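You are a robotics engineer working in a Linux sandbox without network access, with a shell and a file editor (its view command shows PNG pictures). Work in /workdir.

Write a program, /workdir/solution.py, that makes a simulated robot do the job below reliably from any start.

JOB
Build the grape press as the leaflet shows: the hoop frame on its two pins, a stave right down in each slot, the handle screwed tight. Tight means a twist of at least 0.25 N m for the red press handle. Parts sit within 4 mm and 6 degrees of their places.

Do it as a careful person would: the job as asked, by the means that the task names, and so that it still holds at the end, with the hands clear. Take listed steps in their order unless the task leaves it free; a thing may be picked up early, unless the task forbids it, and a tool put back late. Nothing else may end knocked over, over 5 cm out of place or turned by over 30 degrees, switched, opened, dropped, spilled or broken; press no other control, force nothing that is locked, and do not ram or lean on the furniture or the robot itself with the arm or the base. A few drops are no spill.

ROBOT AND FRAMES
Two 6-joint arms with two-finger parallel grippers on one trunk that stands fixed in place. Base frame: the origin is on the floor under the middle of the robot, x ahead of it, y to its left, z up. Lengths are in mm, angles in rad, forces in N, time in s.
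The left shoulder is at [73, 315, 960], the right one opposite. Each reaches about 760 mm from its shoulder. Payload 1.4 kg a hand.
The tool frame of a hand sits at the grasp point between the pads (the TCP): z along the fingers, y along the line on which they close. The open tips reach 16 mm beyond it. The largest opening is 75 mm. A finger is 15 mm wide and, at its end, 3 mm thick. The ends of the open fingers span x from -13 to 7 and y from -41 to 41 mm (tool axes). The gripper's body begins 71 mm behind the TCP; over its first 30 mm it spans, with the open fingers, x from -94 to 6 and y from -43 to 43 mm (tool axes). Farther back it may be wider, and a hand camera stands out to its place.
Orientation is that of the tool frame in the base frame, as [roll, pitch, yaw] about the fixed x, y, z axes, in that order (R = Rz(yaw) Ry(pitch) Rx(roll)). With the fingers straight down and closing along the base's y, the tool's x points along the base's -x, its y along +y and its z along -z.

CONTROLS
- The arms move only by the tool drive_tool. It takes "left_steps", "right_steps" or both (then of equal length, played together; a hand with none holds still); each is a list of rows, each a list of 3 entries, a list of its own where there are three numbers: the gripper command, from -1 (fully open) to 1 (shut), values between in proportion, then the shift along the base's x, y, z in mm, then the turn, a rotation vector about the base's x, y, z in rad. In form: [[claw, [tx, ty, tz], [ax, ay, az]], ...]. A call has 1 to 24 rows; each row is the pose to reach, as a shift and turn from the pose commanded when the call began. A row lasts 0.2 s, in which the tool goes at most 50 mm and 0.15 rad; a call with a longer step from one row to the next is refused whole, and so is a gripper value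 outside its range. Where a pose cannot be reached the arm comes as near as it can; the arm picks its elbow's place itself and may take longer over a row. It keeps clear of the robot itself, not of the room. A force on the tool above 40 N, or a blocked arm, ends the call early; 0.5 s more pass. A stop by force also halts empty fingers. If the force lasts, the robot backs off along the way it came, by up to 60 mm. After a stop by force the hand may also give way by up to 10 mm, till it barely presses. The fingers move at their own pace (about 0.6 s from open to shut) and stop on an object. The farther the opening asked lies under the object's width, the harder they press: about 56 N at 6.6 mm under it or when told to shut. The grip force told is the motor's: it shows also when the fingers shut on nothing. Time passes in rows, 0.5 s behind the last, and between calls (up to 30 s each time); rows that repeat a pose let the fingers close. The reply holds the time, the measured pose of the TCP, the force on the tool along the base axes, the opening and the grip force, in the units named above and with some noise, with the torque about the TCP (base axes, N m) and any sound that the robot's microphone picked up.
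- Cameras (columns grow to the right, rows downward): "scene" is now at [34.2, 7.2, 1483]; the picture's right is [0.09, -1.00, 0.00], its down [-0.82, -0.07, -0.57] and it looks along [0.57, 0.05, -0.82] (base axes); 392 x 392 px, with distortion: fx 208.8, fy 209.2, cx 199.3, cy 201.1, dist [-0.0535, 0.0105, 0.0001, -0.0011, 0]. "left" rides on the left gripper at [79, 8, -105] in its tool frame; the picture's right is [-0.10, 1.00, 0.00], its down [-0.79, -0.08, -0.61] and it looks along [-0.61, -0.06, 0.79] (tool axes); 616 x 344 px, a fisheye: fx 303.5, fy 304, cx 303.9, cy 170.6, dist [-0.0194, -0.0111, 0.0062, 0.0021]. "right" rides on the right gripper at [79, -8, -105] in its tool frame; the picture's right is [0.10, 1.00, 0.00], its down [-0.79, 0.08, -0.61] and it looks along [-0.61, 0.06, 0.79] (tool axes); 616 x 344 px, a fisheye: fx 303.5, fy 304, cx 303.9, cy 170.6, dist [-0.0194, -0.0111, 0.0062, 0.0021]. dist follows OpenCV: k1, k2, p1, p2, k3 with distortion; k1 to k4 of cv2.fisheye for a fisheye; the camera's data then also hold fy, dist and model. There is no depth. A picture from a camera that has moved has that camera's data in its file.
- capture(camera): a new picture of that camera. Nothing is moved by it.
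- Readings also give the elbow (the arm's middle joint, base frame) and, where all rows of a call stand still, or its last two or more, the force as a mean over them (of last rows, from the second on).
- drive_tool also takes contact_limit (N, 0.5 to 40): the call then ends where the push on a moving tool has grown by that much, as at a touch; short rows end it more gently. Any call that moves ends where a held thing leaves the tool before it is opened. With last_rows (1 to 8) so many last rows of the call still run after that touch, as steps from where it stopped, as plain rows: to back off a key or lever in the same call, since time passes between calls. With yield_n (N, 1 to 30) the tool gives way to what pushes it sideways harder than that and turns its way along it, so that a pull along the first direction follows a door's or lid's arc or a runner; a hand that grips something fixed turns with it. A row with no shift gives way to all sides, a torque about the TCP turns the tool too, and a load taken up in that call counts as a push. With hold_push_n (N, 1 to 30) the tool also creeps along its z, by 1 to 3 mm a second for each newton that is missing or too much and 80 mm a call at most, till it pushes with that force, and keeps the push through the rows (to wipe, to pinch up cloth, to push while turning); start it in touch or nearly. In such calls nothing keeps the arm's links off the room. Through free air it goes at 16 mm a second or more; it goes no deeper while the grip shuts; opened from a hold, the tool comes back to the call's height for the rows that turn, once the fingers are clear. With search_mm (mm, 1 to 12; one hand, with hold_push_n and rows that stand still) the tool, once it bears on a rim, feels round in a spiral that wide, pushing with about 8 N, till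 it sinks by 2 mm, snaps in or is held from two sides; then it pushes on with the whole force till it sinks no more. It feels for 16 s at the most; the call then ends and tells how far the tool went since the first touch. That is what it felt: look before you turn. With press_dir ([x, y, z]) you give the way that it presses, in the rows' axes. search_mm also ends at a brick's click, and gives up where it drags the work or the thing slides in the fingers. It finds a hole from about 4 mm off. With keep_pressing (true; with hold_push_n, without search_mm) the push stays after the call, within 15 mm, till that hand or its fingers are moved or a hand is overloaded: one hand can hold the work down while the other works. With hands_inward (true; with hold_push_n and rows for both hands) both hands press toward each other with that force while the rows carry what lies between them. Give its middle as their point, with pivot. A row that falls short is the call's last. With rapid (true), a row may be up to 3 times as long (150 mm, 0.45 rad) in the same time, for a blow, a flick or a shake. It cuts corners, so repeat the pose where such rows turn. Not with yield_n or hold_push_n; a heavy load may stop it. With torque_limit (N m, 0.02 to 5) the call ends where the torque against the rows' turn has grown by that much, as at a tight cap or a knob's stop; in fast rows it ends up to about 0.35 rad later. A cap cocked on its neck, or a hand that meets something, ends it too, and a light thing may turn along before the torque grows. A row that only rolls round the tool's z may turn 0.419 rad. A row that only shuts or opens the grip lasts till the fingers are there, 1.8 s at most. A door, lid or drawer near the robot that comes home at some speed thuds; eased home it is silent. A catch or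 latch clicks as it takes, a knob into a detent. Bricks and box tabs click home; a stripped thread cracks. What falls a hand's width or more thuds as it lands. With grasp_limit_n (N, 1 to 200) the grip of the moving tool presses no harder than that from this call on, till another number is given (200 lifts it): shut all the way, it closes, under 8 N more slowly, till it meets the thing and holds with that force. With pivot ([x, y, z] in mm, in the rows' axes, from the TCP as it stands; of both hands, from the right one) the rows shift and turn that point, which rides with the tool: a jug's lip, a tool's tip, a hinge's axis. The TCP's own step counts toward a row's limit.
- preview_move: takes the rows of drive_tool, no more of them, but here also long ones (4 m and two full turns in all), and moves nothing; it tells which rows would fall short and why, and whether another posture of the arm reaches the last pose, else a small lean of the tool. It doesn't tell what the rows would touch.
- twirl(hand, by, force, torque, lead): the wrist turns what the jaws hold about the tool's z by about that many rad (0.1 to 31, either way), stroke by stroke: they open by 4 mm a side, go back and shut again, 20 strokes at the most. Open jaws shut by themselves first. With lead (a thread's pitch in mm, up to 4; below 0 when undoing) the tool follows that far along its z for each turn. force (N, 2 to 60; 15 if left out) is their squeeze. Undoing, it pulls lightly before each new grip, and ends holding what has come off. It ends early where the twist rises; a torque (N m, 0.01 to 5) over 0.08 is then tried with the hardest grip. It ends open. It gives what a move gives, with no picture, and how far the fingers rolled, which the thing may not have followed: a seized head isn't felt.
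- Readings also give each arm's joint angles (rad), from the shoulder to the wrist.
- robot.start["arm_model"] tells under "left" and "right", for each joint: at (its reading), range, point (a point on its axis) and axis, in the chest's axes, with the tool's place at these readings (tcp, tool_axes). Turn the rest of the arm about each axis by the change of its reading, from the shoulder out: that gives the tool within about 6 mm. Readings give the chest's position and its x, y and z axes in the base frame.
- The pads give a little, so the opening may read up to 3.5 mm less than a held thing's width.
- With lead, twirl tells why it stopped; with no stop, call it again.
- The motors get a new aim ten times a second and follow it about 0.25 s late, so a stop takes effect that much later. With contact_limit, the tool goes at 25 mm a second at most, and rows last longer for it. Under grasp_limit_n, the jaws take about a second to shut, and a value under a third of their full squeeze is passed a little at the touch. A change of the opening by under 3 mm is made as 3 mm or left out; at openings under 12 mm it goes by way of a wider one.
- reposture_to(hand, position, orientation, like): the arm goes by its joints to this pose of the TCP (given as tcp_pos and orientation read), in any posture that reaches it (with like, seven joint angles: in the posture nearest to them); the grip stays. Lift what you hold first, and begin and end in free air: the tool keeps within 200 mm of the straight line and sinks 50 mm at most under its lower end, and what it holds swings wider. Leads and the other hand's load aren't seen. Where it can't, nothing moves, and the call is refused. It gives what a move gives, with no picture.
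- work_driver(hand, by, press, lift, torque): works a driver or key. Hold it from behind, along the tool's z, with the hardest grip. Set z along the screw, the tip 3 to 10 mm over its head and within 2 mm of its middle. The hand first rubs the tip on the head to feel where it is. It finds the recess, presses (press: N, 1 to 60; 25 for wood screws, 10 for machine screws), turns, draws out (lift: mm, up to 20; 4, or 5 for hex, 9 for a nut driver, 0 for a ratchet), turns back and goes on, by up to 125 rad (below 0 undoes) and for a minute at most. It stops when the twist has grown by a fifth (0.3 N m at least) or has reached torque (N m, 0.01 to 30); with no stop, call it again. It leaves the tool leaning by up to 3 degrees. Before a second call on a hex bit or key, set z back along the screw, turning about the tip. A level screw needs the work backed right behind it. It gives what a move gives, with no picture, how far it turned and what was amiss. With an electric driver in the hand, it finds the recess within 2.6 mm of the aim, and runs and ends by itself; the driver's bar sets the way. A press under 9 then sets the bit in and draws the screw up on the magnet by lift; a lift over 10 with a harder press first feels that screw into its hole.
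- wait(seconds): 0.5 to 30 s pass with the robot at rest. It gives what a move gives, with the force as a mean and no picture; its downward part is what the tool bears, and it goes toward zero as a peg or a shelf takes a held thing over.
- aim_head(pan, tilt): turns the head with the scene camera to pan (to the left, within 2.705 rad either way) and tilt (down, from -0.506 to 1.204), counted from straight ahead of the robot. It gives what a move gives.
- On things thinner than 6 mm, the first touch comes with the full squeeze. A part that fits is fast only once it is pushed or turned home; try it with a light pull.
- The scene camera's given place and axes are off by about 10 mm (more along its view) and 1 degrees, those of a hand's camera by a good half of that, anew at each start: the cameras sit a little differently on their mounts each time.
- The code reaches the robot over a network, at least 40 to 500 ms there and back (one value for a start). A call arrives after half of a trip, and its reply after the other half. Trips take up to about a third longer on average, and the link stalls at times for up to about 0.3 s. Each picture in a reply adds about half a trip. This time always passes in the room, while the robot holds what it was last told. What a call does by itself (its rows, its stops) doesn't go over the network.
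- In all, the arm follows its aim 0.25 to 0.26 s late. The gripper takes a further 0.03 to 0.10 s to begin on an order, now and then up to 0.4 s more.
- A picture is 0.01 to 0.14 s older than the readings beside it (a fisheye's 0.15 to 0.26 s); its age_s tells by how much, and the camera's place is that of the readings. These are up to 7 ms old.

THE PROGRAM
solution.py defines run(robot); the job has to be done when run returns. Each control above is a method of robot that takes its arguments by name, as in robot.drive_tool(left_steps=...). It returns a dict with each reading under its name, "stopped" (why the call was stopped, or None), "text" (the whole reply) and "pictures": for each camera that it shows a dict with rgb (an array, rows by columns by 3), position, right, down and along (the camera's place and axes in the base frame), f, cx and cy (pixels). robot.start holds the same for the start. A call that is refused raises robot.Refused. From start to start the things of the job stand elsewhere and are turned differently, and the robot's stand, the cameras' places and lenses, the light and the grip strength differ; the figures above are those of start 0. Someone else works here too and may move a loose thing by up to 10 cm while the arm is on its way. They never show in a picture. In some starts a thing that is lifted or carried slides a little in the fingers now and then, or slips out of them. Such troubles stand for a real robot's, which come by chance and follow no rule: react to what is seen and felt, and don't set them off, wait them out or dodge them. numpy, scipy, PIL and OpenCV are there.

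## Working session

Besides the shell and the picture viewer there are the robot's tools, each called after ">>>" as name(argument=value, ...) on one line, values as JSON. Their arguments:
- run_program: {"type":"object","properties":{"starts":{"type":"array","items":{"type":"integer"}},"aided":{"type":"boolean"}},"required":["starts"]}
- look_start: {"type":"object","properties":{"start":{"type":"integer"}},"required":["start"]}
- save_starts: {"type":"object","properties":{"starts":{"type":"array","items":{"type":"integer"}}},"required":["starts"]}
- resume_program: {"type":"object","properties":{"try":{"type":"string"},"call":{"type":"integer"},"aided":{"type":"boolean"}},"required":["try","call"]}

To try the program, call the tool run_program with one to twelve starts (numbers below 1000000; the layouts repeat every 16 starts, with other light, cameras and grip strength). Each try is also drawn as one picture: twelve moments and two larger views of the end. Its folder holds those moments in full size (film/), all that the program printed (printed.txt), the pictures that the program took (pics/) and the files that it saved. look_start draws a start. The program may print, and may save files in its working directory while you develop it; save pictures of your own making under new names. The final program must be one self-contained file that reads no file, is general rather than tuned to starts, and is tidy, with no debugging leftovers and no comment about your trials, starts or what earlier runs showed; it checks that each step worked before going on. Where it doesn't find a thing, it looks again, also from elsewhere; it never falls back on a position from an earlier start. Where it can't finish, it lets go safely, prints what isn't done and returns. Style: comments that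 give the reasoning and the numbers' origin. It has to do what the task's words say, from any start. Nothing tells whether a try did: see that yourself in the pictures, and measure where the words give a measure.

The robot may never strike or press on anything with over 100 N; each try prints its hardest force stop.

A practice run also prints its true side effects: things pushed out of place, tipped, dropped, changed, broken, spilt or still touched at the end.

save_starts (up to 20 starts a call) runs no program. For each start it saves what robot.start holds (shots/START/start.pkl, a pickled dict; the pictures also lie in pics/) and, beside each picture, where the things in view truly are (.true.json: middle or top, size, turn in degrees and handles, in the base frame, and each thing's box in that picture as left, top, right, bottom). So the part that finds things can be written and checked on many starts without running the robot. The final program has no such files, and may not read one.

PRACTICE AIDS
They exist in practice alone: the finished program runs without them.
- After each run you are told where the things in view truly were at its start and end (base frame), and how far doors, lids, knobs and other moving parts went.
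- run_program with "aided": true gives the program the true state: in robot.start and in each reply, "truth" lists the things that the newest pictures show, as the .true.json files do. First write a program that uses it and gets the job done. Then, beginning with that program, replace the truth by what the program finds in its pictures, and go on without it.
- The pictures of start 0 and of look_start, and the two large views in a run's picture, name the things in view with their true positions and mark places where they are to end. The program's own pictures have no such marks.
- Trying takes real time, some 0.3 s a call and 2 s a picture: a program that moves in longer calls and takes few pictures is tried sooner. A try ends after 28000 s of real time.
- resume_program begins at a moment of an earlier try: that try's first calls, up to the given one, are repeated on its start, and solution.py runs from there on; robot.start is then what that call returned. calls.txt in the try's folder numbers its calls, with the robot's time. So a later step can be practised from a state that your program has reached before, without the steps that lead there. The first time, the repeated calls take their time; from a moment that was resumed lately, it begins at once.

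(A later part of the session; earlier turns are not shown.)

```bash
cd /workdir && cat src/e_world.py
```

```text
# ----------------------------------------------------------------------------------------------
# What is where
# ----------------------------------------------------------------------------------------------

class Filter:
    """One Kalman filter over the errors of everything that is placed. A picture measures one thing against another."""

    def __init__(self):
        self.P, self.slots = np.zeros((0, 0)), {}

    def reset(self, member, covariance):
        """Gives a member a fresh doubt about its place on its parent."""
        if member not in self.slots:
            self.slots[member] = slice(len(self.P), len(self.P) + len(covariance))
            self.P = block_diag(self.P, covariance)
        slot = self.slots[member]
        self.P[slot, :] = self.P[:, slot] = 0.0
        self.P[slot, slot] = covariance

    def drop(self, member):
        gone = self.slots.pop(member, slice(0, 0))
        self.P, size = np.delete(np.delete(self.P, gone, 0), gone, 1), gone.stop - gone.start
        self.slots = {other: slot if slot.start < gone.start else slice(slot.start - size, slot.stop - size) for other, slot in self.slots.items()}

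    def widen(self, member, covariance):
        self.P[self.slots[member], self.slots[member]] += covariance

    def own_doubt(self, member):
        return self.P[self.slots[member], self.slots[member]]

    def relative(self, body, other):
        """The steps of the body against the other per unit of each error, and their covariance."""
        H = np.zeros((6, len(self.P)))
        for sign, member in ((1.0, body), (-1.0, other)):
            while member is not None:
                if member in self.slots:
                    lever = np.eye(6)
                    lever[:3, 3:] = np.cross(np.eye(3), body.at - member.at).T
                    H[:, self.slots[member]] += sign * lever @ member.slopes()
                member = member.parent
        return H, H @ self.P @ H.T + doubt(0.15, 0.15, 0.05, 0.05)

    def absorb(self, H, before, step, after):
        """Takes in a measured step that has narrowed the covariance from before to after."""
        gain = np.linalg.solve(before, H @ self.P).T
        self.P = self.P - gain @ (before - after) @ gain.T
        self.P = (self.P + self.P.T) / 2
        change = gain @ step
        for member, slot in self.slots.items():
            member.correct(change[slot])

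    def drift(self, arm, kept):
        """An arm's local error is partly another after it has moved."""
        rest = slice(self.slots[arm].stop - 6, self.slots[arm].stop)
        self.P[rest, :] *= kept
        self.P[:, rest] *= kept
        self.P[rest, rest] += np.diag((1.0 - kept ** 2) * REST_ERROR ** 2)
        arm.correct(np.r_[np.zeros(len(ERROR_SIZE) - 6), (kept - 1.0) * arm.errors[-6:]])


LOOSE = ('base', 'rack', 'frame', 'board', 'strainer', 'block', 'block', 'block', 'collar', 'handle')  # large ones first
SMALL = ('strainer', 'board', 'block', 'collar', 'handle')
ENOUGH_POINTS = 35  # fewer edge points than this match by chance too often
PROP_DOUBT = doubt(0.0, 2.0, 2.0, 0.0)  # what is added for a stave that doesn't lie flat
WOOD_MATCH = 0.6  # where a stave or a block is missing, its neighbours' edges still match up to half of its own


def doubt_in_fingers(part, held, slide, swing, give):
    """The covariance of a part that is held at this pose. It can slide and swing along the pads; across them
    they give a little, though not to a light stave."""
    give *= 0.15 if part.kind == 'stave' else 1.0
    return carried(np.diag([slide, 0.35, slide, give, swing, give]) ** 2, held[:3, 3] - PINCH)


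def propped(T, eye, angle):
    """The pose of a lying stave with one end raised by the angle toward the eye, from where it then looks much the same."""
    foot = apply(T, [-STAVE_LENGTH / 2, 0.0, 0.0])
    along = Rotation.from_rotvec(angle * unit(np.cross(T[:3, 0], eye - foot))).apply(T[:3, 0])
    return pose(rot_z(bearing(along)) @ rot_y(-np.arcsin(along[2])), foot + along * STAVE_LENGTH / 2)


def is_propped(T):
    return T[2, 0] > 0.01


def guesses(kind, T, view):
    """The poses that a part may have whose footprint shows at T."""
    if kind == 'lying stave' and view.fisheye:  # one end may have come to rest on the pan or the rack
        return [T] + [propped(spun(T, turn), view.at, angle) for turn in BOTH_WAYS for angle in np.arange(0.25, 1.0, 0.12)]
    return [spun(T, turn) for turn in {'lying collar': yaws(20, 360), 'lying handle': BOTH_WAYS}.get(kind, (0.0,))]


class World:
    """The two arms, their cameras and the parts."""

    def __init__(self, robot):
        self.robot, self.filter, self.bodies, self.eyes, self.teal = robot, Filter(), [], {}, {}
        self.arms = [Arm(robot, side, self.note) for side in ARM_AXIS]
        self.ahead = robot.start['head pan, tilt'][0]  # the head starts out facing the job
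        self.tops, self.top_view = {'table': np.zeros((0, 2)), 'teal': np.zeros((0, 2))}, None
        self.sure, self.ghosts = set(), []  # bodies that a hand's camera has confirmed, and ones it has disproved
        self.unturned = set()  # bodies whose features have yet to tell their yaw
        self.wanted, self.dropped = LOOSE, set()  # the names of the parts to be sought on the table, and of those that have had a fall
        self.lean = LEANS[0]  # the tilt of the fingers that is preferred
        for arm in self.arms:
            self.filter.reset(arm, np.diag(ERROR_SIZE ** 2))
            # Large as the single errors are, they leave the tool within some millimetres of its reading.
            H, before = self.filter.relative(arm, None)
            self.filter.absorb(H, before, np.zeros(6), np.linalg.inv(np.linalg.inv(before) + np.linalg.inv(doubt(7.0, 7.0, 90, 90))))

    def note(self, reply):
        for arm in self.arms:
            before = arm.q
            arm.read(reply)
            way = np.linalg.norm(arm.q - before)
            if way > 0.003:
                self.filter.drift(arm, 0.9 * np.exp(-way / 0.8))

    def all(self, name):
        return [body for body in self.bodies if body.name == name]

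    def one(self, name):
        return self.all(name)[0]

    def put(self, body, T, parent, covariance):
        """Notes a body's new place."""
        if body not in self.bodies:
            self.bodies.append(body)
        body.place(T, parent)
        self.filter.reset(body, covariance)
        self.sure.discard(body)

    def forget(self, body):
        self.bodies = [other for other in self.bodies if not other.rides_on(body)]
        self.filter.drop(body)

    def screens(self):
        return self.bodies + [arm.hand for arm in self.arms]

    def capture(self, arm=None):
        """A picture from an arm's camera, or from the head's."""
        name = arm.side if arm else 'scene'
        reply = self.robot.capture(camera=name)
        view = View(reply['pictures'][name], self.teal.get(name))
        self.teal.setdefault(name, view.teal)
        told = inv(forward(name, arm.q)) @ view.given if arm else view.given
        if name not in self.eyes:
            self.eyes[name] = Placed()
            self.eyes[name].place(arm.T @ told if arm else told, arm)
            axes = np.kron(np.eye(2), told[:3, :3])  # a camera's given place errs most along its view
            self.filter.reset(self.eyes[name], axes @ (doubt(4.0, 9.0, 0.4, 0.4) if arm else doubt(10.0, 16.0, 0.9, 0.9)) @ axes.T)
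        view.place(self.eyes[name].T, self.eyes[name])
        return view

    def try_fit(self, view, group):
        """The share of a rigid group's edges that can be matched, and what the filter would learn from that."""
        H, before = self.filter.relative(group[0], view)
        match, after = track(view, group, self.screens(), before)
        step, group[0].step = group[0].step, np.zeros(6)
        return match * (sum(body.seen for body in group) >= 15), (H, before, step, after)

    def loosen(self, body, view):
        """Allows for a mishap: a load that slid or swung between the pads, a thing nudged, an arm off its model."""
        if body.parent is view.parent.parent and body.kind == 'stave':  # the holding hand's camera cannot tell a swing
            self.filter.widen(body, block_diag(16.0 * np.outer(body.local[:3, 2], body.local[:3, 2]), np.zeros((3, 3))))
        elif body.parent in self.arms:
            self.filter.widen(body, doubt_in_fingers(body, body.local, 4.0, 0.14, 0.02))
        else:
            self.filter.widen(body, doubt(3.0, 0.0, 0.0, 1.5) if body.parent is None else doubt(1.0, 3.0, 1.5, 4.0))
            if body.parent is None and view.parent.parent is not None:
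                self.filter.widen(view.parent.parent, block_diag(np.zeros((len(ERROR_SIZE) - 6,) * 2), doubt(2.5, 1.5, 0.2, 0.2)))

    def measure(self, view, group):
        """Fits a rigid group and, if enough of its edges match, learns from it. Returns whether they did.
        A good fit matches 0.55 to 1 of them, a chance one about 0.3."""
        match, lesson = self.try_fit(view, group)
        if match < 0.85 and group[0] in self.filter.slots:
            kept = self.filter.P.copy()
            self.loosen(group[0], view)
            looser = self.try_fit(view, group)
            if looser[0] > max(match, 0.4) + 0.06:
                match, lesson = looser
            else:
                self.filter.P = kept
        group[0].match = match
        if match > 0.4:
            self.filter.absorb(*lesson)
        return match > 0.4

    def measure_mount(self, view, hand):
        """Open fingers show how a camera sits on its mount. Over 0.8 of their edges match; half, if only one finger is found."""
        kept = self.filter.P.copy()
        for _ in range(3):
            match, lesson = self.try_fit(view, [hand])
            if match > 0.7:
                return self.filter.absorb(*lesson)
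            self.filter.widen(view.parent, 2.0 * self.filter.own_doubt(view.parent))
        self.filter.P = kept

    def group(self, body):
        """The body, and what rides on it at a well-known place."""
        riders = [other for other in self.bodies if other is not body and other.rides_on(body)]
        return [body] + [other for other in riders if np.trace(self.filter.own_doubt(other)[:3, :3]) < 12.0]

    def in_sight(self, view, body, share, riders=2):
        """Whether more than that share of the edge points are in sight, of the body itself or of so many of its riders."""
        shows = (len(visible_edges(view, part, self.screens())[0]) > share * len(part.shape.edges_from(apply(inv(part.T), view.at))[0])
                 for part in self.group(body))
        return next(shows) or riders in itertools.accumulate(shows)

    def look(self, arm, *singles, hanging=0.0):
        """Takes a picture and learns from all that stands near on the table, then from each of the singles, which
        may hang that far over their places. What has moved is sought round about. Returns the view and what was seen."""
        view = self.capture(arm)
        if arm and arm.width > OPEN - 1.0:
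            self.measure_mount(view, arm.hand)
        near = [body for body in self.standing()
                if (arm is None or np.linalg.norm(body.at - view.at) < 620.0) and self.in_sight(view, body, 0.12, riders=1)]
        near.sort(key=lambda body: -body.shape.box[1, 0] / np.linalg.norm(body.at - view.at))
        groups = {body: [b for b in self.group(body) if b is body or b not in singles] for body in near}
        places = {body: apply(inv(view.T), body.at) for body in near
                  if (body not in singles or len(self.lies(view, body)) == 1) and self.measure(view, groups[body])}
        for body, was in places.items():
            off = np.linalg.norm(apply(inv(view.T), body.at) - was)
            if off > 0.012 * np.linalg.norm(was):  # a later fit has found the camera to be elsewhere
                self.filter.widen(body, doubt(off, 0.0, 0.0, 1.0))
                self.measure(view, groups[body])
        seen = [body for body in near
                if body in places or (self.in_sight(view, body, 0.25) and self.locate(view, body, body.at, 130.0))]
        for body in singles:
            if body.parent is not None:
                self.find_height(view, body, hanging)
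                if (self.orient(view, body) if body in self.unturned else self.measure(view, [body])) and body.seen >= ENOUGH_POINTS:
                    seen.append(body)
            elif body in self.unturned and body in seen and not self.orient(view, body):
                seen.remove(body)
        if arm:
            self.sure.update(body for body in seen if body in singles or (body.match > 0.55 and self.in_sight(view, body, 0.3)))
        return view, seen

    def find_height(self, view, body, most):
        """Lifts a body, by up to most, if it fits clearly better there. Upright edges alone would fit at any height."""
        home, lifts, matches = body.T, np.arange(0.0, most, 6.0), []
        for lift in lifts:
            body.place(shifted(home, lift * UP), body.parent)
            matches.append(self.try_fit(view, [body])[0] * (lift == 0.0 or body.seen >= 50))
        better = len(lifts) and max(matches) > max(matches[0] + 0.1, 0.7)
        body.place(shifted(home, lifts[np.argmax(matches)] * UP) if better else home, body.parent)

    def lies(self, view, body):
        """The ways in which a body may lie on the table, as far as the view can tell them apart."""
        if body.name in ('collar', 'handle') and body.name in self.dropped and view.fisheye:
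            return [way + body.name for way in ('', 'lying ', 'upturned ')]
        return ['lying stave' if body.name == 'stave' else body.kind]

    def gap_beside(self, body):
        """How far a body is from the nearest other thing on the table."""
        return min(other.shape.distance(apply(inv(other.T) @ body.T, body.shape.points)).min() for other in self.standing() if other is not body)

    def likeliest(self, view, body, riders, middle, radius):
        """Seeks a body on the table by its colour, and checks the likely places by their edges. Returns the best: (match, pose)."""
        group, screens = [body] + riders, [other for other in self.screens() if not other.rides_on(body)]
        former, best, merit = body.T, (0.0, None), 0.2
        rough = doubt(9.0, 1.5, 0.4, 7.0)
        shape = SHAPES['full rack'] if body.kind == 'rack' and len(riders) > 8 else body.shape
        for score, T in find(view, shape, screens + self.ghosts * (not view.fisheye), middle, radius, self.table()):
            for guess in guesses(body.kind, T, view):
                body.place(guess)
                search(view, group, screens + group, doubt(16.0, 1.5, 0.4, 8.0) if len(body.shape.points) > 200 else rough)
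                match = track(view, group, screens + group, rough / 9.0 + PROP_DOUBT * is_propped(guess))[0]
                rests = not is_propped(guess) or abs(self.gap_beside(body)) < 4.0
                if rests and match > (0.6 if view.fisheye and body.name in (*SMALL, 'stave') else 0.45) and score * match > merit:
                    best, merit = (match, body.T if is_propped(guess) else upright(*body.at[:2], TABLE_Z, body.yaw)), score * match
        body.place(former)
        return best

    def locate(self, view, body, middle, radius):
        """Seeks a body within the radius of the middle, in each way that it may lie. Returns whether it is found."""
        riders = [other for other in self.bodies if other is not body and other.rides_on(body)]
        found = [(0.0, None, body.kind)]
        for kind in self.lies(view, body):
            body.kind, body.shape = kind, SHAPES[kind]
            found.append((*self.likeliest(view, body, riders, middle, radius), kind))
        _, best, kind = max(found, key=lambda entry: entry[0])
        body.kind, body.shape = kind, SHAPES[kind]
        if best is None:
            return False
        self.put(body, best, None, doubt(12.0, 0.2, 0.05, 6.0) + PROP_DOUBT * is_propped(best))
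        H, before = self.filter.relative(body, view)
        self.filter.absorb(H, before, np.zeros(6), np.linalg.inv(np.linalg.inv(before) + np.linalg.inv(doubt(3.0, 6.0, 90, 90))))
        self.measure(view, [body] + riders)
        if body.kind in ('base', 'frame'):
            self.unturned.add(body)
        return True

    def orient(self, view, body):
        """Tries a body's features at every yaw. If one stands out, the body is turned to it. Returns whether it was."""
        shape, former, yaws_found, merits = SHAPES[body.kind + ' features'], body.T, [], []
        slight = doubt(0.7, 0.3, 0.1, 0.4 * np.degrees(shape.turns[1]))
        for turn in shape.turns:
            body.place(spun(former, turn), body.parent)
            features = Body('features', shape, body.T)
            # A block is wood on wood, so only its edges tell, and half of them match anyhow.
            contrast = (track(view, [features], self.screens(), slight)[0] ** 3 if body.kind == 'block'
                        else search(view, [features], self.screens(), slight, tries=60))
            if contrast > 0.1:
                fit(view, [features], self.screens(), slight, 2.0)
            yaws_found.append(features.yaw)
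            merits.append(contrast * features.match * ramp(features.seen, 0.0, 25.0))
        best = np.argmax(merits)
        others = np.abs(wrap(shape.turns - shape.turns[best], shape.turns[-1] + shape.turns[1])) > 0.3
        if merits[best] < 0.15 + 1.5 * np.max(merits * others):  # in plain sight they give about 0.5, at a wrong yaw under 0.1
            body.place(former, body.parent)
            return False
        body.place(spun(former, yaws_found[best] - bearing(former[:3, 0])), body.parent)
        self.filter.reset(body, doubt(4.0, 0.2, 0.05, 3.0) if body.parent is None else doubt(0.5, 2.5, 0.7, 3.0))
        self.unturned.discard(body)
        return self.measure(view, self.group(body))

    def survey_view(self):
        """A picture from the head's camera. It adds to two outlines: of all that may be the table top, and of what surely is."""
        view = self.top_view = self.capture()
        for stuff, known in self.tops.items():
            plain = cv2.morphologyEx((view.stuff[stuff] > 0.6).astype(np.uint8), cv2.MORPH_OPEN, np.ones((3, 3)))
            labels = cv2.connectedComponents(cv2.dilate(plain, np.ones((2, 2))))[1] * plain
            top = np.argmax(np.bincount(labels.ravel(), (view.stuff['teal'] * plain).ravel()))  # a sunlit floor may make a larger patch
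            self.tops[stuff] = hull(np.r_[known, np.argwhere(labels == top)[:, ::-1]])
        return view

    def table(self, surely=False):
        """The table top's outline, by the head camera's place as it is now known."""
        return self.top_view.on_level(self.tops['teal' if surely else 'table'], TABLE_Z)

    def standing(self):
        return [body for body in self.bodies if body.parent is None]

    def missing(self):
        return list((Counter(self.wanted) - Counter(body.name for body in self.bodies)).elements())

    def discover(self, view):
        """Seeks all that hasn't been found yet."""
        for kind in self.missing():
            middle = self.one('base').at if self.all('base') else 550.0 * toward(self.ahead)
            body = Body(kind, SHAPES[kind], np.eye(4))
            staves = [Body('stave', SHAPES['stave'], pocket, body) for pocket in POCKETS if kind == 'rack']
            self.bodies += staves
            if self.locate(view, body, middle, 640.0):
                for stave in staves:
                    self.put(stave, stave.T, body, doubt(0.8, 0.3, 1.0, 2.0))
            else:
                self.forget(body)


# ----------------------------------------------------------------------------------------------
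# Keeping clear
# ----------------------------------------------------------------------------------------------

def eased(rows):
    """Shares of a way that takes so many rows at full pace. It ends slowly, for the arm trails and would cut corners."""
    return 0.5 - 0.5 * np.cos(np.linspace(0.0, np.pi, int(1.3 * rows) + 3 if rows > 1e-4 else 0)[1:])


def off_trunk(P):
    """How far points lie from the robot's own plinth and the arms' posts. The sizes are from preview_move, with 10 mm added."""
    x, y, z = P[:, 0], np.abs(P[:, 1]), P[:, 2]
    return np.minimum(np.max([x - 184.0, y - 448.0, z - 859.0], 0), np.maximum(np.hypot(x - 60.0, y - 300.0) - 62.0, z - 993.0))


class Room:
    """What stands in an arm's way at this moment."""
    AMPLE = 25.0  # gaps are told up to this

    def __init__(self, world, arm, ignore=()):
        self.arm = arm
        self.things = [body for body in world.screens() if not any(body.rides_on(other) for other in (arm, *ignore))]
        self.backs = [inv(body.T) for body in self.things]
        self.middles = np.reshape([body.middle for body in self.things], (-1, 3))
        self.radii = np.array([np.linalg.norm(np.ptp(body.shape.box, axis=0)) / 2 for body in self.things])

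    def gap(self, T, width, load=None):
        """The least gap around the hand at the pose T, around a load that it holds, and around the forearm."""
        spheres = hand_spheres(round(width))
        if load is not None:
            points = apply(load.local, load.shape.points[::2])
            spheres = np.r_[spheres, np.c_[points, np.zeros(len(points))]]
        forearm = np.linspace(*links(self.arm.side, joints_for(self.arm.side, T))[:2], 9)
        P, radii = apply(T, spheres[:, :3]), spheres[:, 3]
        return min(self.gap_around(P, radii), np.min(off_trunk(P) - radii), self.gap_around(forearm, np.full(9, 50.0)))

    def gap_around(self, P, radii):
        gap = min(self.AMPLE, np.min(P[:, 2] - radii) - TABLE_Z)
        low, high = (P - radii[:, None]).min(0), (P + radii[:, None]).max(0)
        apart = np.linalg.norm(self.middles - np.clip(self.middles, low, high), axis=1) - self.radii
        for k in np.flatnonzero(apart < gap):
            shape, local = self.things[k].shape, apply(self.backs[k], P)
            near = np.max(np.maximum(shape.box[0] - local, local - shape.box[1]), 1) - radii < gap
            if near.any():
                gap = min(gap, np.min(shape.distance(local[near]) - radii[near]))
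        return gap

    def raised(self, q, level):
        """The joints with the tool lifted to the level, and drawn in as far as that needs."""
        T = forward(self.arm.side, q)
        if T[2, 3] >= level:
            return q
        for inward in np.arange(0.0, 200.0, 10.0):
            up = joints_for(self.arm.side, shifted(T, (level - T[2, 3]) * UP - inward * toward(q[0])))
            if up[2] > LOWEST[2] + 0.05:
                break
        return np.clip(up, LOWEST, HIGHEST)

    def low_stretch(self, goal, width, pace=35.0):
        """The first part of the way to the goal's joints, at the present height, up to 30 mm before that gets tight."""
        arm, start = self.arm, forward(self.arm.side, self.arm.aim)

        def at(share):
            T = forward(arm.side, arm.aim + (goal - arm.aim) * share)
            return joints_for(arm.side, shifted(T, (start[2, 3] - T[2, 3]) * UP))

        def clear(share):
            return leeway(at(share)) > 0.02 and self.gap(arm.pose_at(at(share)), width, arm.load) > 22.0

        far = np.linalg.norm(forward(arm.side, at(1.0))[:3, 3] - start[:3, 3]) + 1.0
        last = max(max(itertools.takewhile(clear, np.linspace(0.0, 1.0, 41)), default=0.0) - 30.0 / far, 0.0)
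        return [arm.aim] + [at(last * share) for share in eased(max(last * far / pace, np.abs(at(last) - arm.aim).max() / 0.11))]

    def route(self, goal, width, pace=35.0):
        """A clear path to the goal's joints: up, across by the joints at the lowest level that is free, and down.
        If there is none, the margin shrinks; rather than stay stuck, the soft arm may even brush something."""
        arm = self.arm
        ends = [arm.pose_at(q) for q in (arm.aim, goal)]
        tight = [min(0.6 * gap, gap) - 1.5 for gap in (self.gap(T, width, arm.load) for T in ends)]
        low = [forward(arm.side, q)[2, 3] for q in (arm.aim, goal)]
        for margin, level in itertools.product((1.0, 0.4, -0.15), TABLE_Z + np.array([0.0, 100.0, 150.0, 200.0, 240.0, 280.0, 320.0, 360.0])):
            start, end = self.raised(arm.aim, level), self.raised(goal, level)
            far = np.linalg.norm(step_between(forward(arm.side, start), forward(arm.side, end))[:3])
            path = ([self.raised(arm.aim, z) for z in low[0] + (level - low[0]) * eased((level - low[0]) / pace)]
                    + [start + (end - start) * share for share in eased(max(far / pace, np.abs(end - start).max() / 0.11))]
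                    + [self.raised(goal, z) for z in level + (low[1] - level) * eased((level - low[1]) / pace)])
            between = [(a + b) / 2 for a, b in zip(path, path[1:])]
            for T in map(arm.pose_at, path[::-1] + between):
                # Near the ends, and straight over them, the gap may be somewhat smaller than it is there.
                away = [np.linalg.norm((T[:3, 3] - end[:3, 3]) * [0.2, 0.2, 0.01]) for end in ends]
                if self.gap(T, width, arm.load) < min(margin * 18.0, *np.add(tight, away) - 3.0 * (1.0 - margin)):
                    break
            else:
                return path
        raise Setback(f'no clear way for the {arm.side} arm')
```

```bash
cd /workdir && sed -n 1,21p src/g_hands.py; sed -n 44,150p src/g_hands.py; sed -n 391,526p src/g_hands.py
```

```text
# ----------------------------------------------------------------------------------------------
# Handling the parts
# ----------------------------------------------------------------------------------------------

class Hands:
    """Moving about, looking, taking and putting. One arm works at a time; the other waits aside."""

    def __init__(self, robot):
        self.world = World(robot)
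        self.arms, self.parked, self.grip = self.world.arms, set(), None
        self.back = np.inf  # how far ahead the base stood at first: the leaflet stands behind that
        self.vacated = np.zeros(3)  # where the last part was taken from

    def nearest_arm(self, point):
        return min(self.arms, key=lambda arm: arm.distance(point))

    def other(self, arm):
        return self.arms[1 - self.arms.index(arm)]

    def viewpoints(self, arm, target, distances, tilts=(-0.25, 0.0, 0.2, 0.4, 0.55)):
        """Poses, the best first, from which the arm's camera sees the target between or under the fingers."""
        room, options = Room(self.world, arm, ignore=[idle for idle in self.arms if idle.load is None]), []
        for far, swing, tilt in itertools.product(distances, (0.0, -0.4, 0.4, -0.8, 0.8, -1.4, 1.4), tilts):
            R = tool_axes(bearing(target - arm.axis) + swing, tilt)
            T = pose(R, target - R @ (CAMERA + far * unit([-0.4, 0.0, 0.9])))
            cost = awkwardness(arm, [T]) + 0.3 * tilt + 0.4 * (tilt < 0.0) + 0.004 * abs(far - distances[0])
            if (cost < np.inf and arm.distance(T[:3, 3]) > 200.0 and T[:3, 3] @ toward(self.world.ahead) < self.back + 100.0
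                    and room.gap(T, OPEN) >= room.AMPLE):
                options.append((cost, swing, T))
        options.sort(key=lambda option: option[0])
        swings = [swing for _, swing, _ in options]
        return [T for k, (_, swing, T) in enumerate(options) if swing not in swings[:k]]

    def inspect(self, arm, target, distances=(330.0, 280.0, 400.0)):
        """Goes to one viewpoint after the other, for as long as the caller wants more."""
        for T in self.viewpoints(arm, target, distances):
            self.travel(arm, T, OPEN)
            yield T

    def see(self, arm, part, hanging=0.0):
        """Measures a part from where the arm is, or else from elsewhere."""
        T, covariance = part.local.copy(), self.world.filter.own_doubt(part).copy()
        elsewhere = (looker for looker in (arm, self.other(arm)) for _ in self.inspect(looker, part.middle, (260.0, 330.0)))
        for looker in itertools.chain([arm], itertools.islice(elsewhere, 3)):
            seen = self.world.look(looker, part, hanging=hanging)[1]
            mistaken = part.kind in ('stave', 'block') and part.match <= WOOD_MATCH
            mistaken |= part.kind == 'block' and abs(part.local[2, 3] - T[2, 3]) > hanging + 6.0  # fitted to the edges of another in the stack
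            if part in seen and (part.parent is None or part.parent in seen) and not mistaken:
                return
            if part.parent is not None:
                self.world.put(part, part.parent.T @ T, part.parent, covariance)
        if part.kind == 'stave':
            self.world.forget(part)
        raise Setback(f'the {part.kind} is not to be seen where it should be')

    def expect(self, part, place, turn=0.0):
        """Notes a part as lying in its place, with the doubt of one that has just been let go."""
        self.world.put(part, spun(pose_of(place), turn), place.parent, doubt(1.0, 0.0, 0.0, 3.0) if place.parent is None else doubt(0.6, 2.0, 1.0, 3.0))

    def placed(self, kind, place):
        """The part that is in the place, or None."""
        apart = {part: np.abs(part.local[:3, 3] - place.local[:3, 3]) for part in self.world.all(kind) if part.parent is place.parent}
        return next((part for part, d in apart.items() if max(d[:2]) < 15.0 and (kind != 'block' or d[2] < 9.0)), None)

    def sight(self, arm, part):
        """Looks at a part that is about to be touched. Returns how far it is from where it was thought to be."""
        kind, was = part.kind, apply(inv(arm.T) @ part.T, part.shape.box)
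        self.world.filter.widen(part, doubt(1.0, 0.0, 0.0, 1.0))
        seen = self.world.look(arm, part)[1]
        there = part in seen or (part.parent in seen and part.seen < ENOUGH_POINTS)
        if not there:
            self.world.sure.discard(part)
            self.see(arm, part)
        if part.kind != kind:
            raise Setback(f'the {part.name} does not lie as it seemed to')
        return np.linalg.norm(apply(inv(arm.T) @ part.T, part.shape.box) - was, axis=1).max() if there else np.inf

    def take(self, part, place):
        """Takes the part with a grip that suits its place, and lifts it. Returns the Grip, or None if none suits."""
        world = self.world
        for _ in range(4):
            grip = choose_grip(world, self.arms, part, place)
            if grip is None:
                return None
            arm = grip.arm

            def tool(lift):
                return shifted(spun(part.T, grip.turn) @ grip.G, lift * UP)

            self.travel(arm, tool(55.0), grip.hold.opening)
            if self.sight(arm, part) > 25.0:
                continue
            over = part.shape.box[1, 2] - grip.hold.tips + 9.0
            arm.settle(tool(over), arm.line(tool(over), 15.0), rounds=1)
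            if self.sight(arm, part) < 10.0:
                break
        else:
            raise Setback(f'the {part.kind} does not stay put')
        arm.settle(tool(over))
        if arm.slide(-over * UP, 9.0, insist=2.0)[2] < -6.0:
            arm.slide(over * UP)
            raise Setback(f'the fingers came down on the {part.kind}')
        arm.open_to(0.0)
        if not -5.0 < arm.width - grip.hold.width < 3.0:
            arm.open_to(grip.hold.opening)
            arm.slide(over * UP)
            raise Setback(f'the fingers missed the {part.kind}')
        # The pads centre and square the part; along them it stays as it stood.
        slip = step_between(np.eye(4), inv(arm.T) @ spun(part.T, grip.turn) @ grip.G) * [1, 0, 1, 0, 1, 0]
        held = moved(np.eye(4), slip) @ inv(grip.G)
        # A part that is taken out of the press again must come all the way up.
        lift = 55.0 if part.parent is not place.parent or part.parent is None else max(pose_of(place)[2, 3] + place.entry - part.at[2], 20.0)
        arm.load, self.grip, self.vacated = part, grip, part.at
        world.put(part, arm.T @ held, arm, doubt_in_fingers(part, held, 1.0, 0.025, 0.01))
        arm.slide(lift * UP)
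        self.check_load(arm)
        return grip

    def check_load(self, arm):
        """Looks, and measures how the load sits in the fingers. Returns what was seen."""
        part = arm.load
        seen = self.world.look(arm, part)[1]
        if part not in seen:
            raise Setback(f'the {part.kind} is not in the fingers as it was')
        return seen

    def fetch(self, parts, place):
        """Takes one of the parts with a grip that suits the place. If there is none, they or their neighbours are first moved."""
        # Beyond 680 mm the arm is nearly straight, and too unsure to grip.
        for _ in range(3):
            if self.nearest_arm(parts[0].at).distance(parts[0].at) < 680.0 or not self.drag(parts[0]):
                break
        for _ in range(9):
            for part in parts:
                grip = self.take(part, place)
                if grip is not None:
                    return grip
            stuck = [part for part in parts if not choose_grip(self.world, self.arms, part, None)]
            if any(self.set_aside(part, place) for part in parts) or any(map(self.drag, stuck)) or any(map(self.clear_around, stuck)):
                continue
            if parts[0].kind != 'block' or len(place.turns) > 2:
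                break
            # Fingers lean only along a block, so a place across the arm may be out of reach. It goes on askew, to be turned later.
            place = place._replace(turns=np.r_[BOTH_WAYS - 0.35, BOTH_WAYS + 0.35])
        for part in stuck:  # they may have been seen wrongly, and will be sought anew
            self.world.forget(part)
        raise Setback(f'no grip gets a {parts[0].kind} to its place')

    def stand_up(self, stave):
        """Takes a stave that lies on the table, and stands it in the rack."""
        world, tipped = self.world, inv(SHAPES['stave'].resting(FELLED))
        free = [place._replace(tipped=tipped) for place in self.free_pockets([self.nearest_arm(stave.at)])]
        place = next((place for place in free if choose_grip(world, self.arms, stave, place)), free[-1])
        grip = self.fetch([stave], place)
        stave.kind, stave.shape, held = 'stave', SHAPES['stave'], stave.local @ inv(tipped)
        world.put(stave, grip.arm.T @ held, grip.arm, doubt_in_fingers(stave, held, 1.0, 0.025, 0.01))
        self.put(grip._replace(G=tipped @ grip.G), place._replace(tipped=np.eye(4)))

    def tip_over(self, part):
        """Tips the collar or the handle from its head to its side, or from there to its foot. The hand can't swing that far
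        over the table, but they fall the rest of the way from 54 and 43 degrees on."""
        tipped = part.shape.resting(rot_y(-np.radians(72 if part.kind.startswith('upturned') else 60)))
        spots = [place._replace(turns=ALIKE[part.name], tipped=tipped) for place in self.spare_places(part, [self.nearest_arm(part.at)])]
        place = next((place for place in spots if choose_grip(self.world, self.arms, part, place)), spots[0])
        self.put(self.fetch([part], place), place)

    def search(self):
        """Goes on looking till every part has been found, and has been confirmed from near."""
        world, world.ghosts = self.world, []
        lookouts = [(arm, arm.axis + far * toward(world.ahead + swing) + TABLE_Z * UP)
                    for arm in self.arms for far in (290.0, 520.0) for swing in (0.0, -0.6, 0.6, -1.2, 1.2)]
        for _ in range(30):
            body = next((body for body in world.standing() if body not in world.sure), None)
            # The small parts are laid out together, so what is missing is likely near the others.
            near = np.mean([other.at for other in world.bodies if other.kind in SMALL] or [np.zeros(3)], 0)
            lookouts.sort(key=lambda lookout: np.linalg.norm(lookout[1] - near) + 1e4 * (depth_in(world.table(), lookout[1]) < -80.0))
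            if body is not None:
                self.confirm(body)
            elif world.missing() and lookouts:
                arm, target = lookouts.pop(0)
                for _ in itertools.islice(self.inspect(arm, target, (400.0, 330.0, 470.0)), 1):
                    world.discover(world.look(arm)[0])
                    world.discover(world.survey_view())  # the arm no longer hides from the head what it did
            else:
                break
        if world.missing():
            raise Setback(f'not to be found: {", ".join(world.missing())}')

    def seek_staves(self, places):
        """Looks whether staves that have been lost stand in some of the places."""
        world, holder = self.world, places[0].parent
        arm = self.nearest_arm(holder.at)
        viewpoints = itertools.islice(self.inspect(arm, holder.at + 80.0 * UP), 4)
        while len(world.all('stave')) < len(POCKETS) and next(viewpoints, None) is not None:
            view = world.look(arm)[0]
            for place in places:
                if self.placed('stave', place) is None:
                    stave = Body('stave', SHAPES['stave'], np.eye(4))
                    self.expect(stave, place)
                    if world.try_fit(view, [stave])[0] < WOOD_MATCH + 0.05 or stave.seen < 50:
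                        world.forget(stave)

    def confirm(self, body):
        """Looks at a body from near, and forgets it unless it is seen. From afar, the leaflet's drawings pass for parts."""
        world, seen = self.world, False
        for arm in sorted(self.arms, key=lambda arm: arm.distance(body.at)):
            for _ in itertools.islice(self.inspect(arm, body.middle, (330.0, 400.0, 470.0, 550.0)), 2):
                view, found = world.look(arm)
                world.discover(view)
                seen |= body in found
                if body in world.sure:
                    return
        if seen or any(rider in world.sure for rider in world.group(body)):
            world.sure.add(body)
        else:
            world.forget(body)
            world.ghosts.append(body)

    def put_back(self, arm):
        """Puts the load in a spare place."""
        part, room = arm.load, Room(self.world, arm, ignore=self.arms)
        for place in self.spare_places(part, [arm]):
            cost, turn = best_turn(room, pose_of(place), place.turns, inv(part.local), (0.0, place.entry), self.grip.hold.opening)
            if cost < np.inf:
                return self.put(self.grip._replace(place_turn=turn), place)

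    def set_down(self, arm):
        """The last resort: lowers the load, however it sits in the fingers, till it bears on a free spot of the table."""
        part, spots = arm.load, self.free_places(arm.load)
        off = np.abs(arm.distance(spots) - 430.0) + 0.3 * np.linalg.norm(spots[:, :2] - part.at[:2], axis=1)
        x, y, _ = spots[np.argmin(off + 500.0 * np.abs(wrap(spots[:, 2] - part.yaw, np.pi)))]
        lowest = apply(part.T, part.shape.points)[:, 2].min()
        self.travel(arm, shifted(arm.T, [x - part.at[0], y - part.at[1], TABLE_Z + 50.0 - lowest]))
        arm.slide(-52.0 * UP, 6.0)
        arm.load = None
        self.world.dropped.add(part.name)
        self.world.put(part, upright(x, y, TABLE_Z, part.yaw), None, doubt(3.0, 0.0, 0.0, 5.0))
        arm.open_to(self.grip.hold.opening)
        arm.rise(60.0)

    def lift_clear(self, arm):
        part = arm.load
        if part is not None and arm.width < 4.0:  # it has slipped out
            self.world.forget(part)
            self.world.dropped.add(part.name)
            arm.load = part = None
        if part is None and arm.claw == 1.0 and arm.width > 4.0:
            arm.open_to(arm.width + 12.0)
        lowest = arm.at[2] - 16.0 if part is None else apply(part.T, part.shape.points)[:, 2].min()
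        arm.rise(np.clip(TABLE_Z + SPINDLE_TOP + 10.0 - lowest, 0.0, 45.0 if part is None else 160.0))

    def free_hand(self, arm):
        """After a setback: lifts the hand clear, and puts down what it still holds."""
        self.lift_clear(arm)
        for put_down in (self.put_back, self.set_down):
            try:
                if arm.load is not None:
                    put_down(arm)
            except Setback:
                self.lift_clear(arm)
        if arm.load is not None:
            raise Setback(f'there is no place for the {arm.load.kind} in the {arm.side} hand')
```

```bash
cd /workdir && python dev/pv.py 087_start314 232 400 1 0.6 7
```

```text
345 345
```

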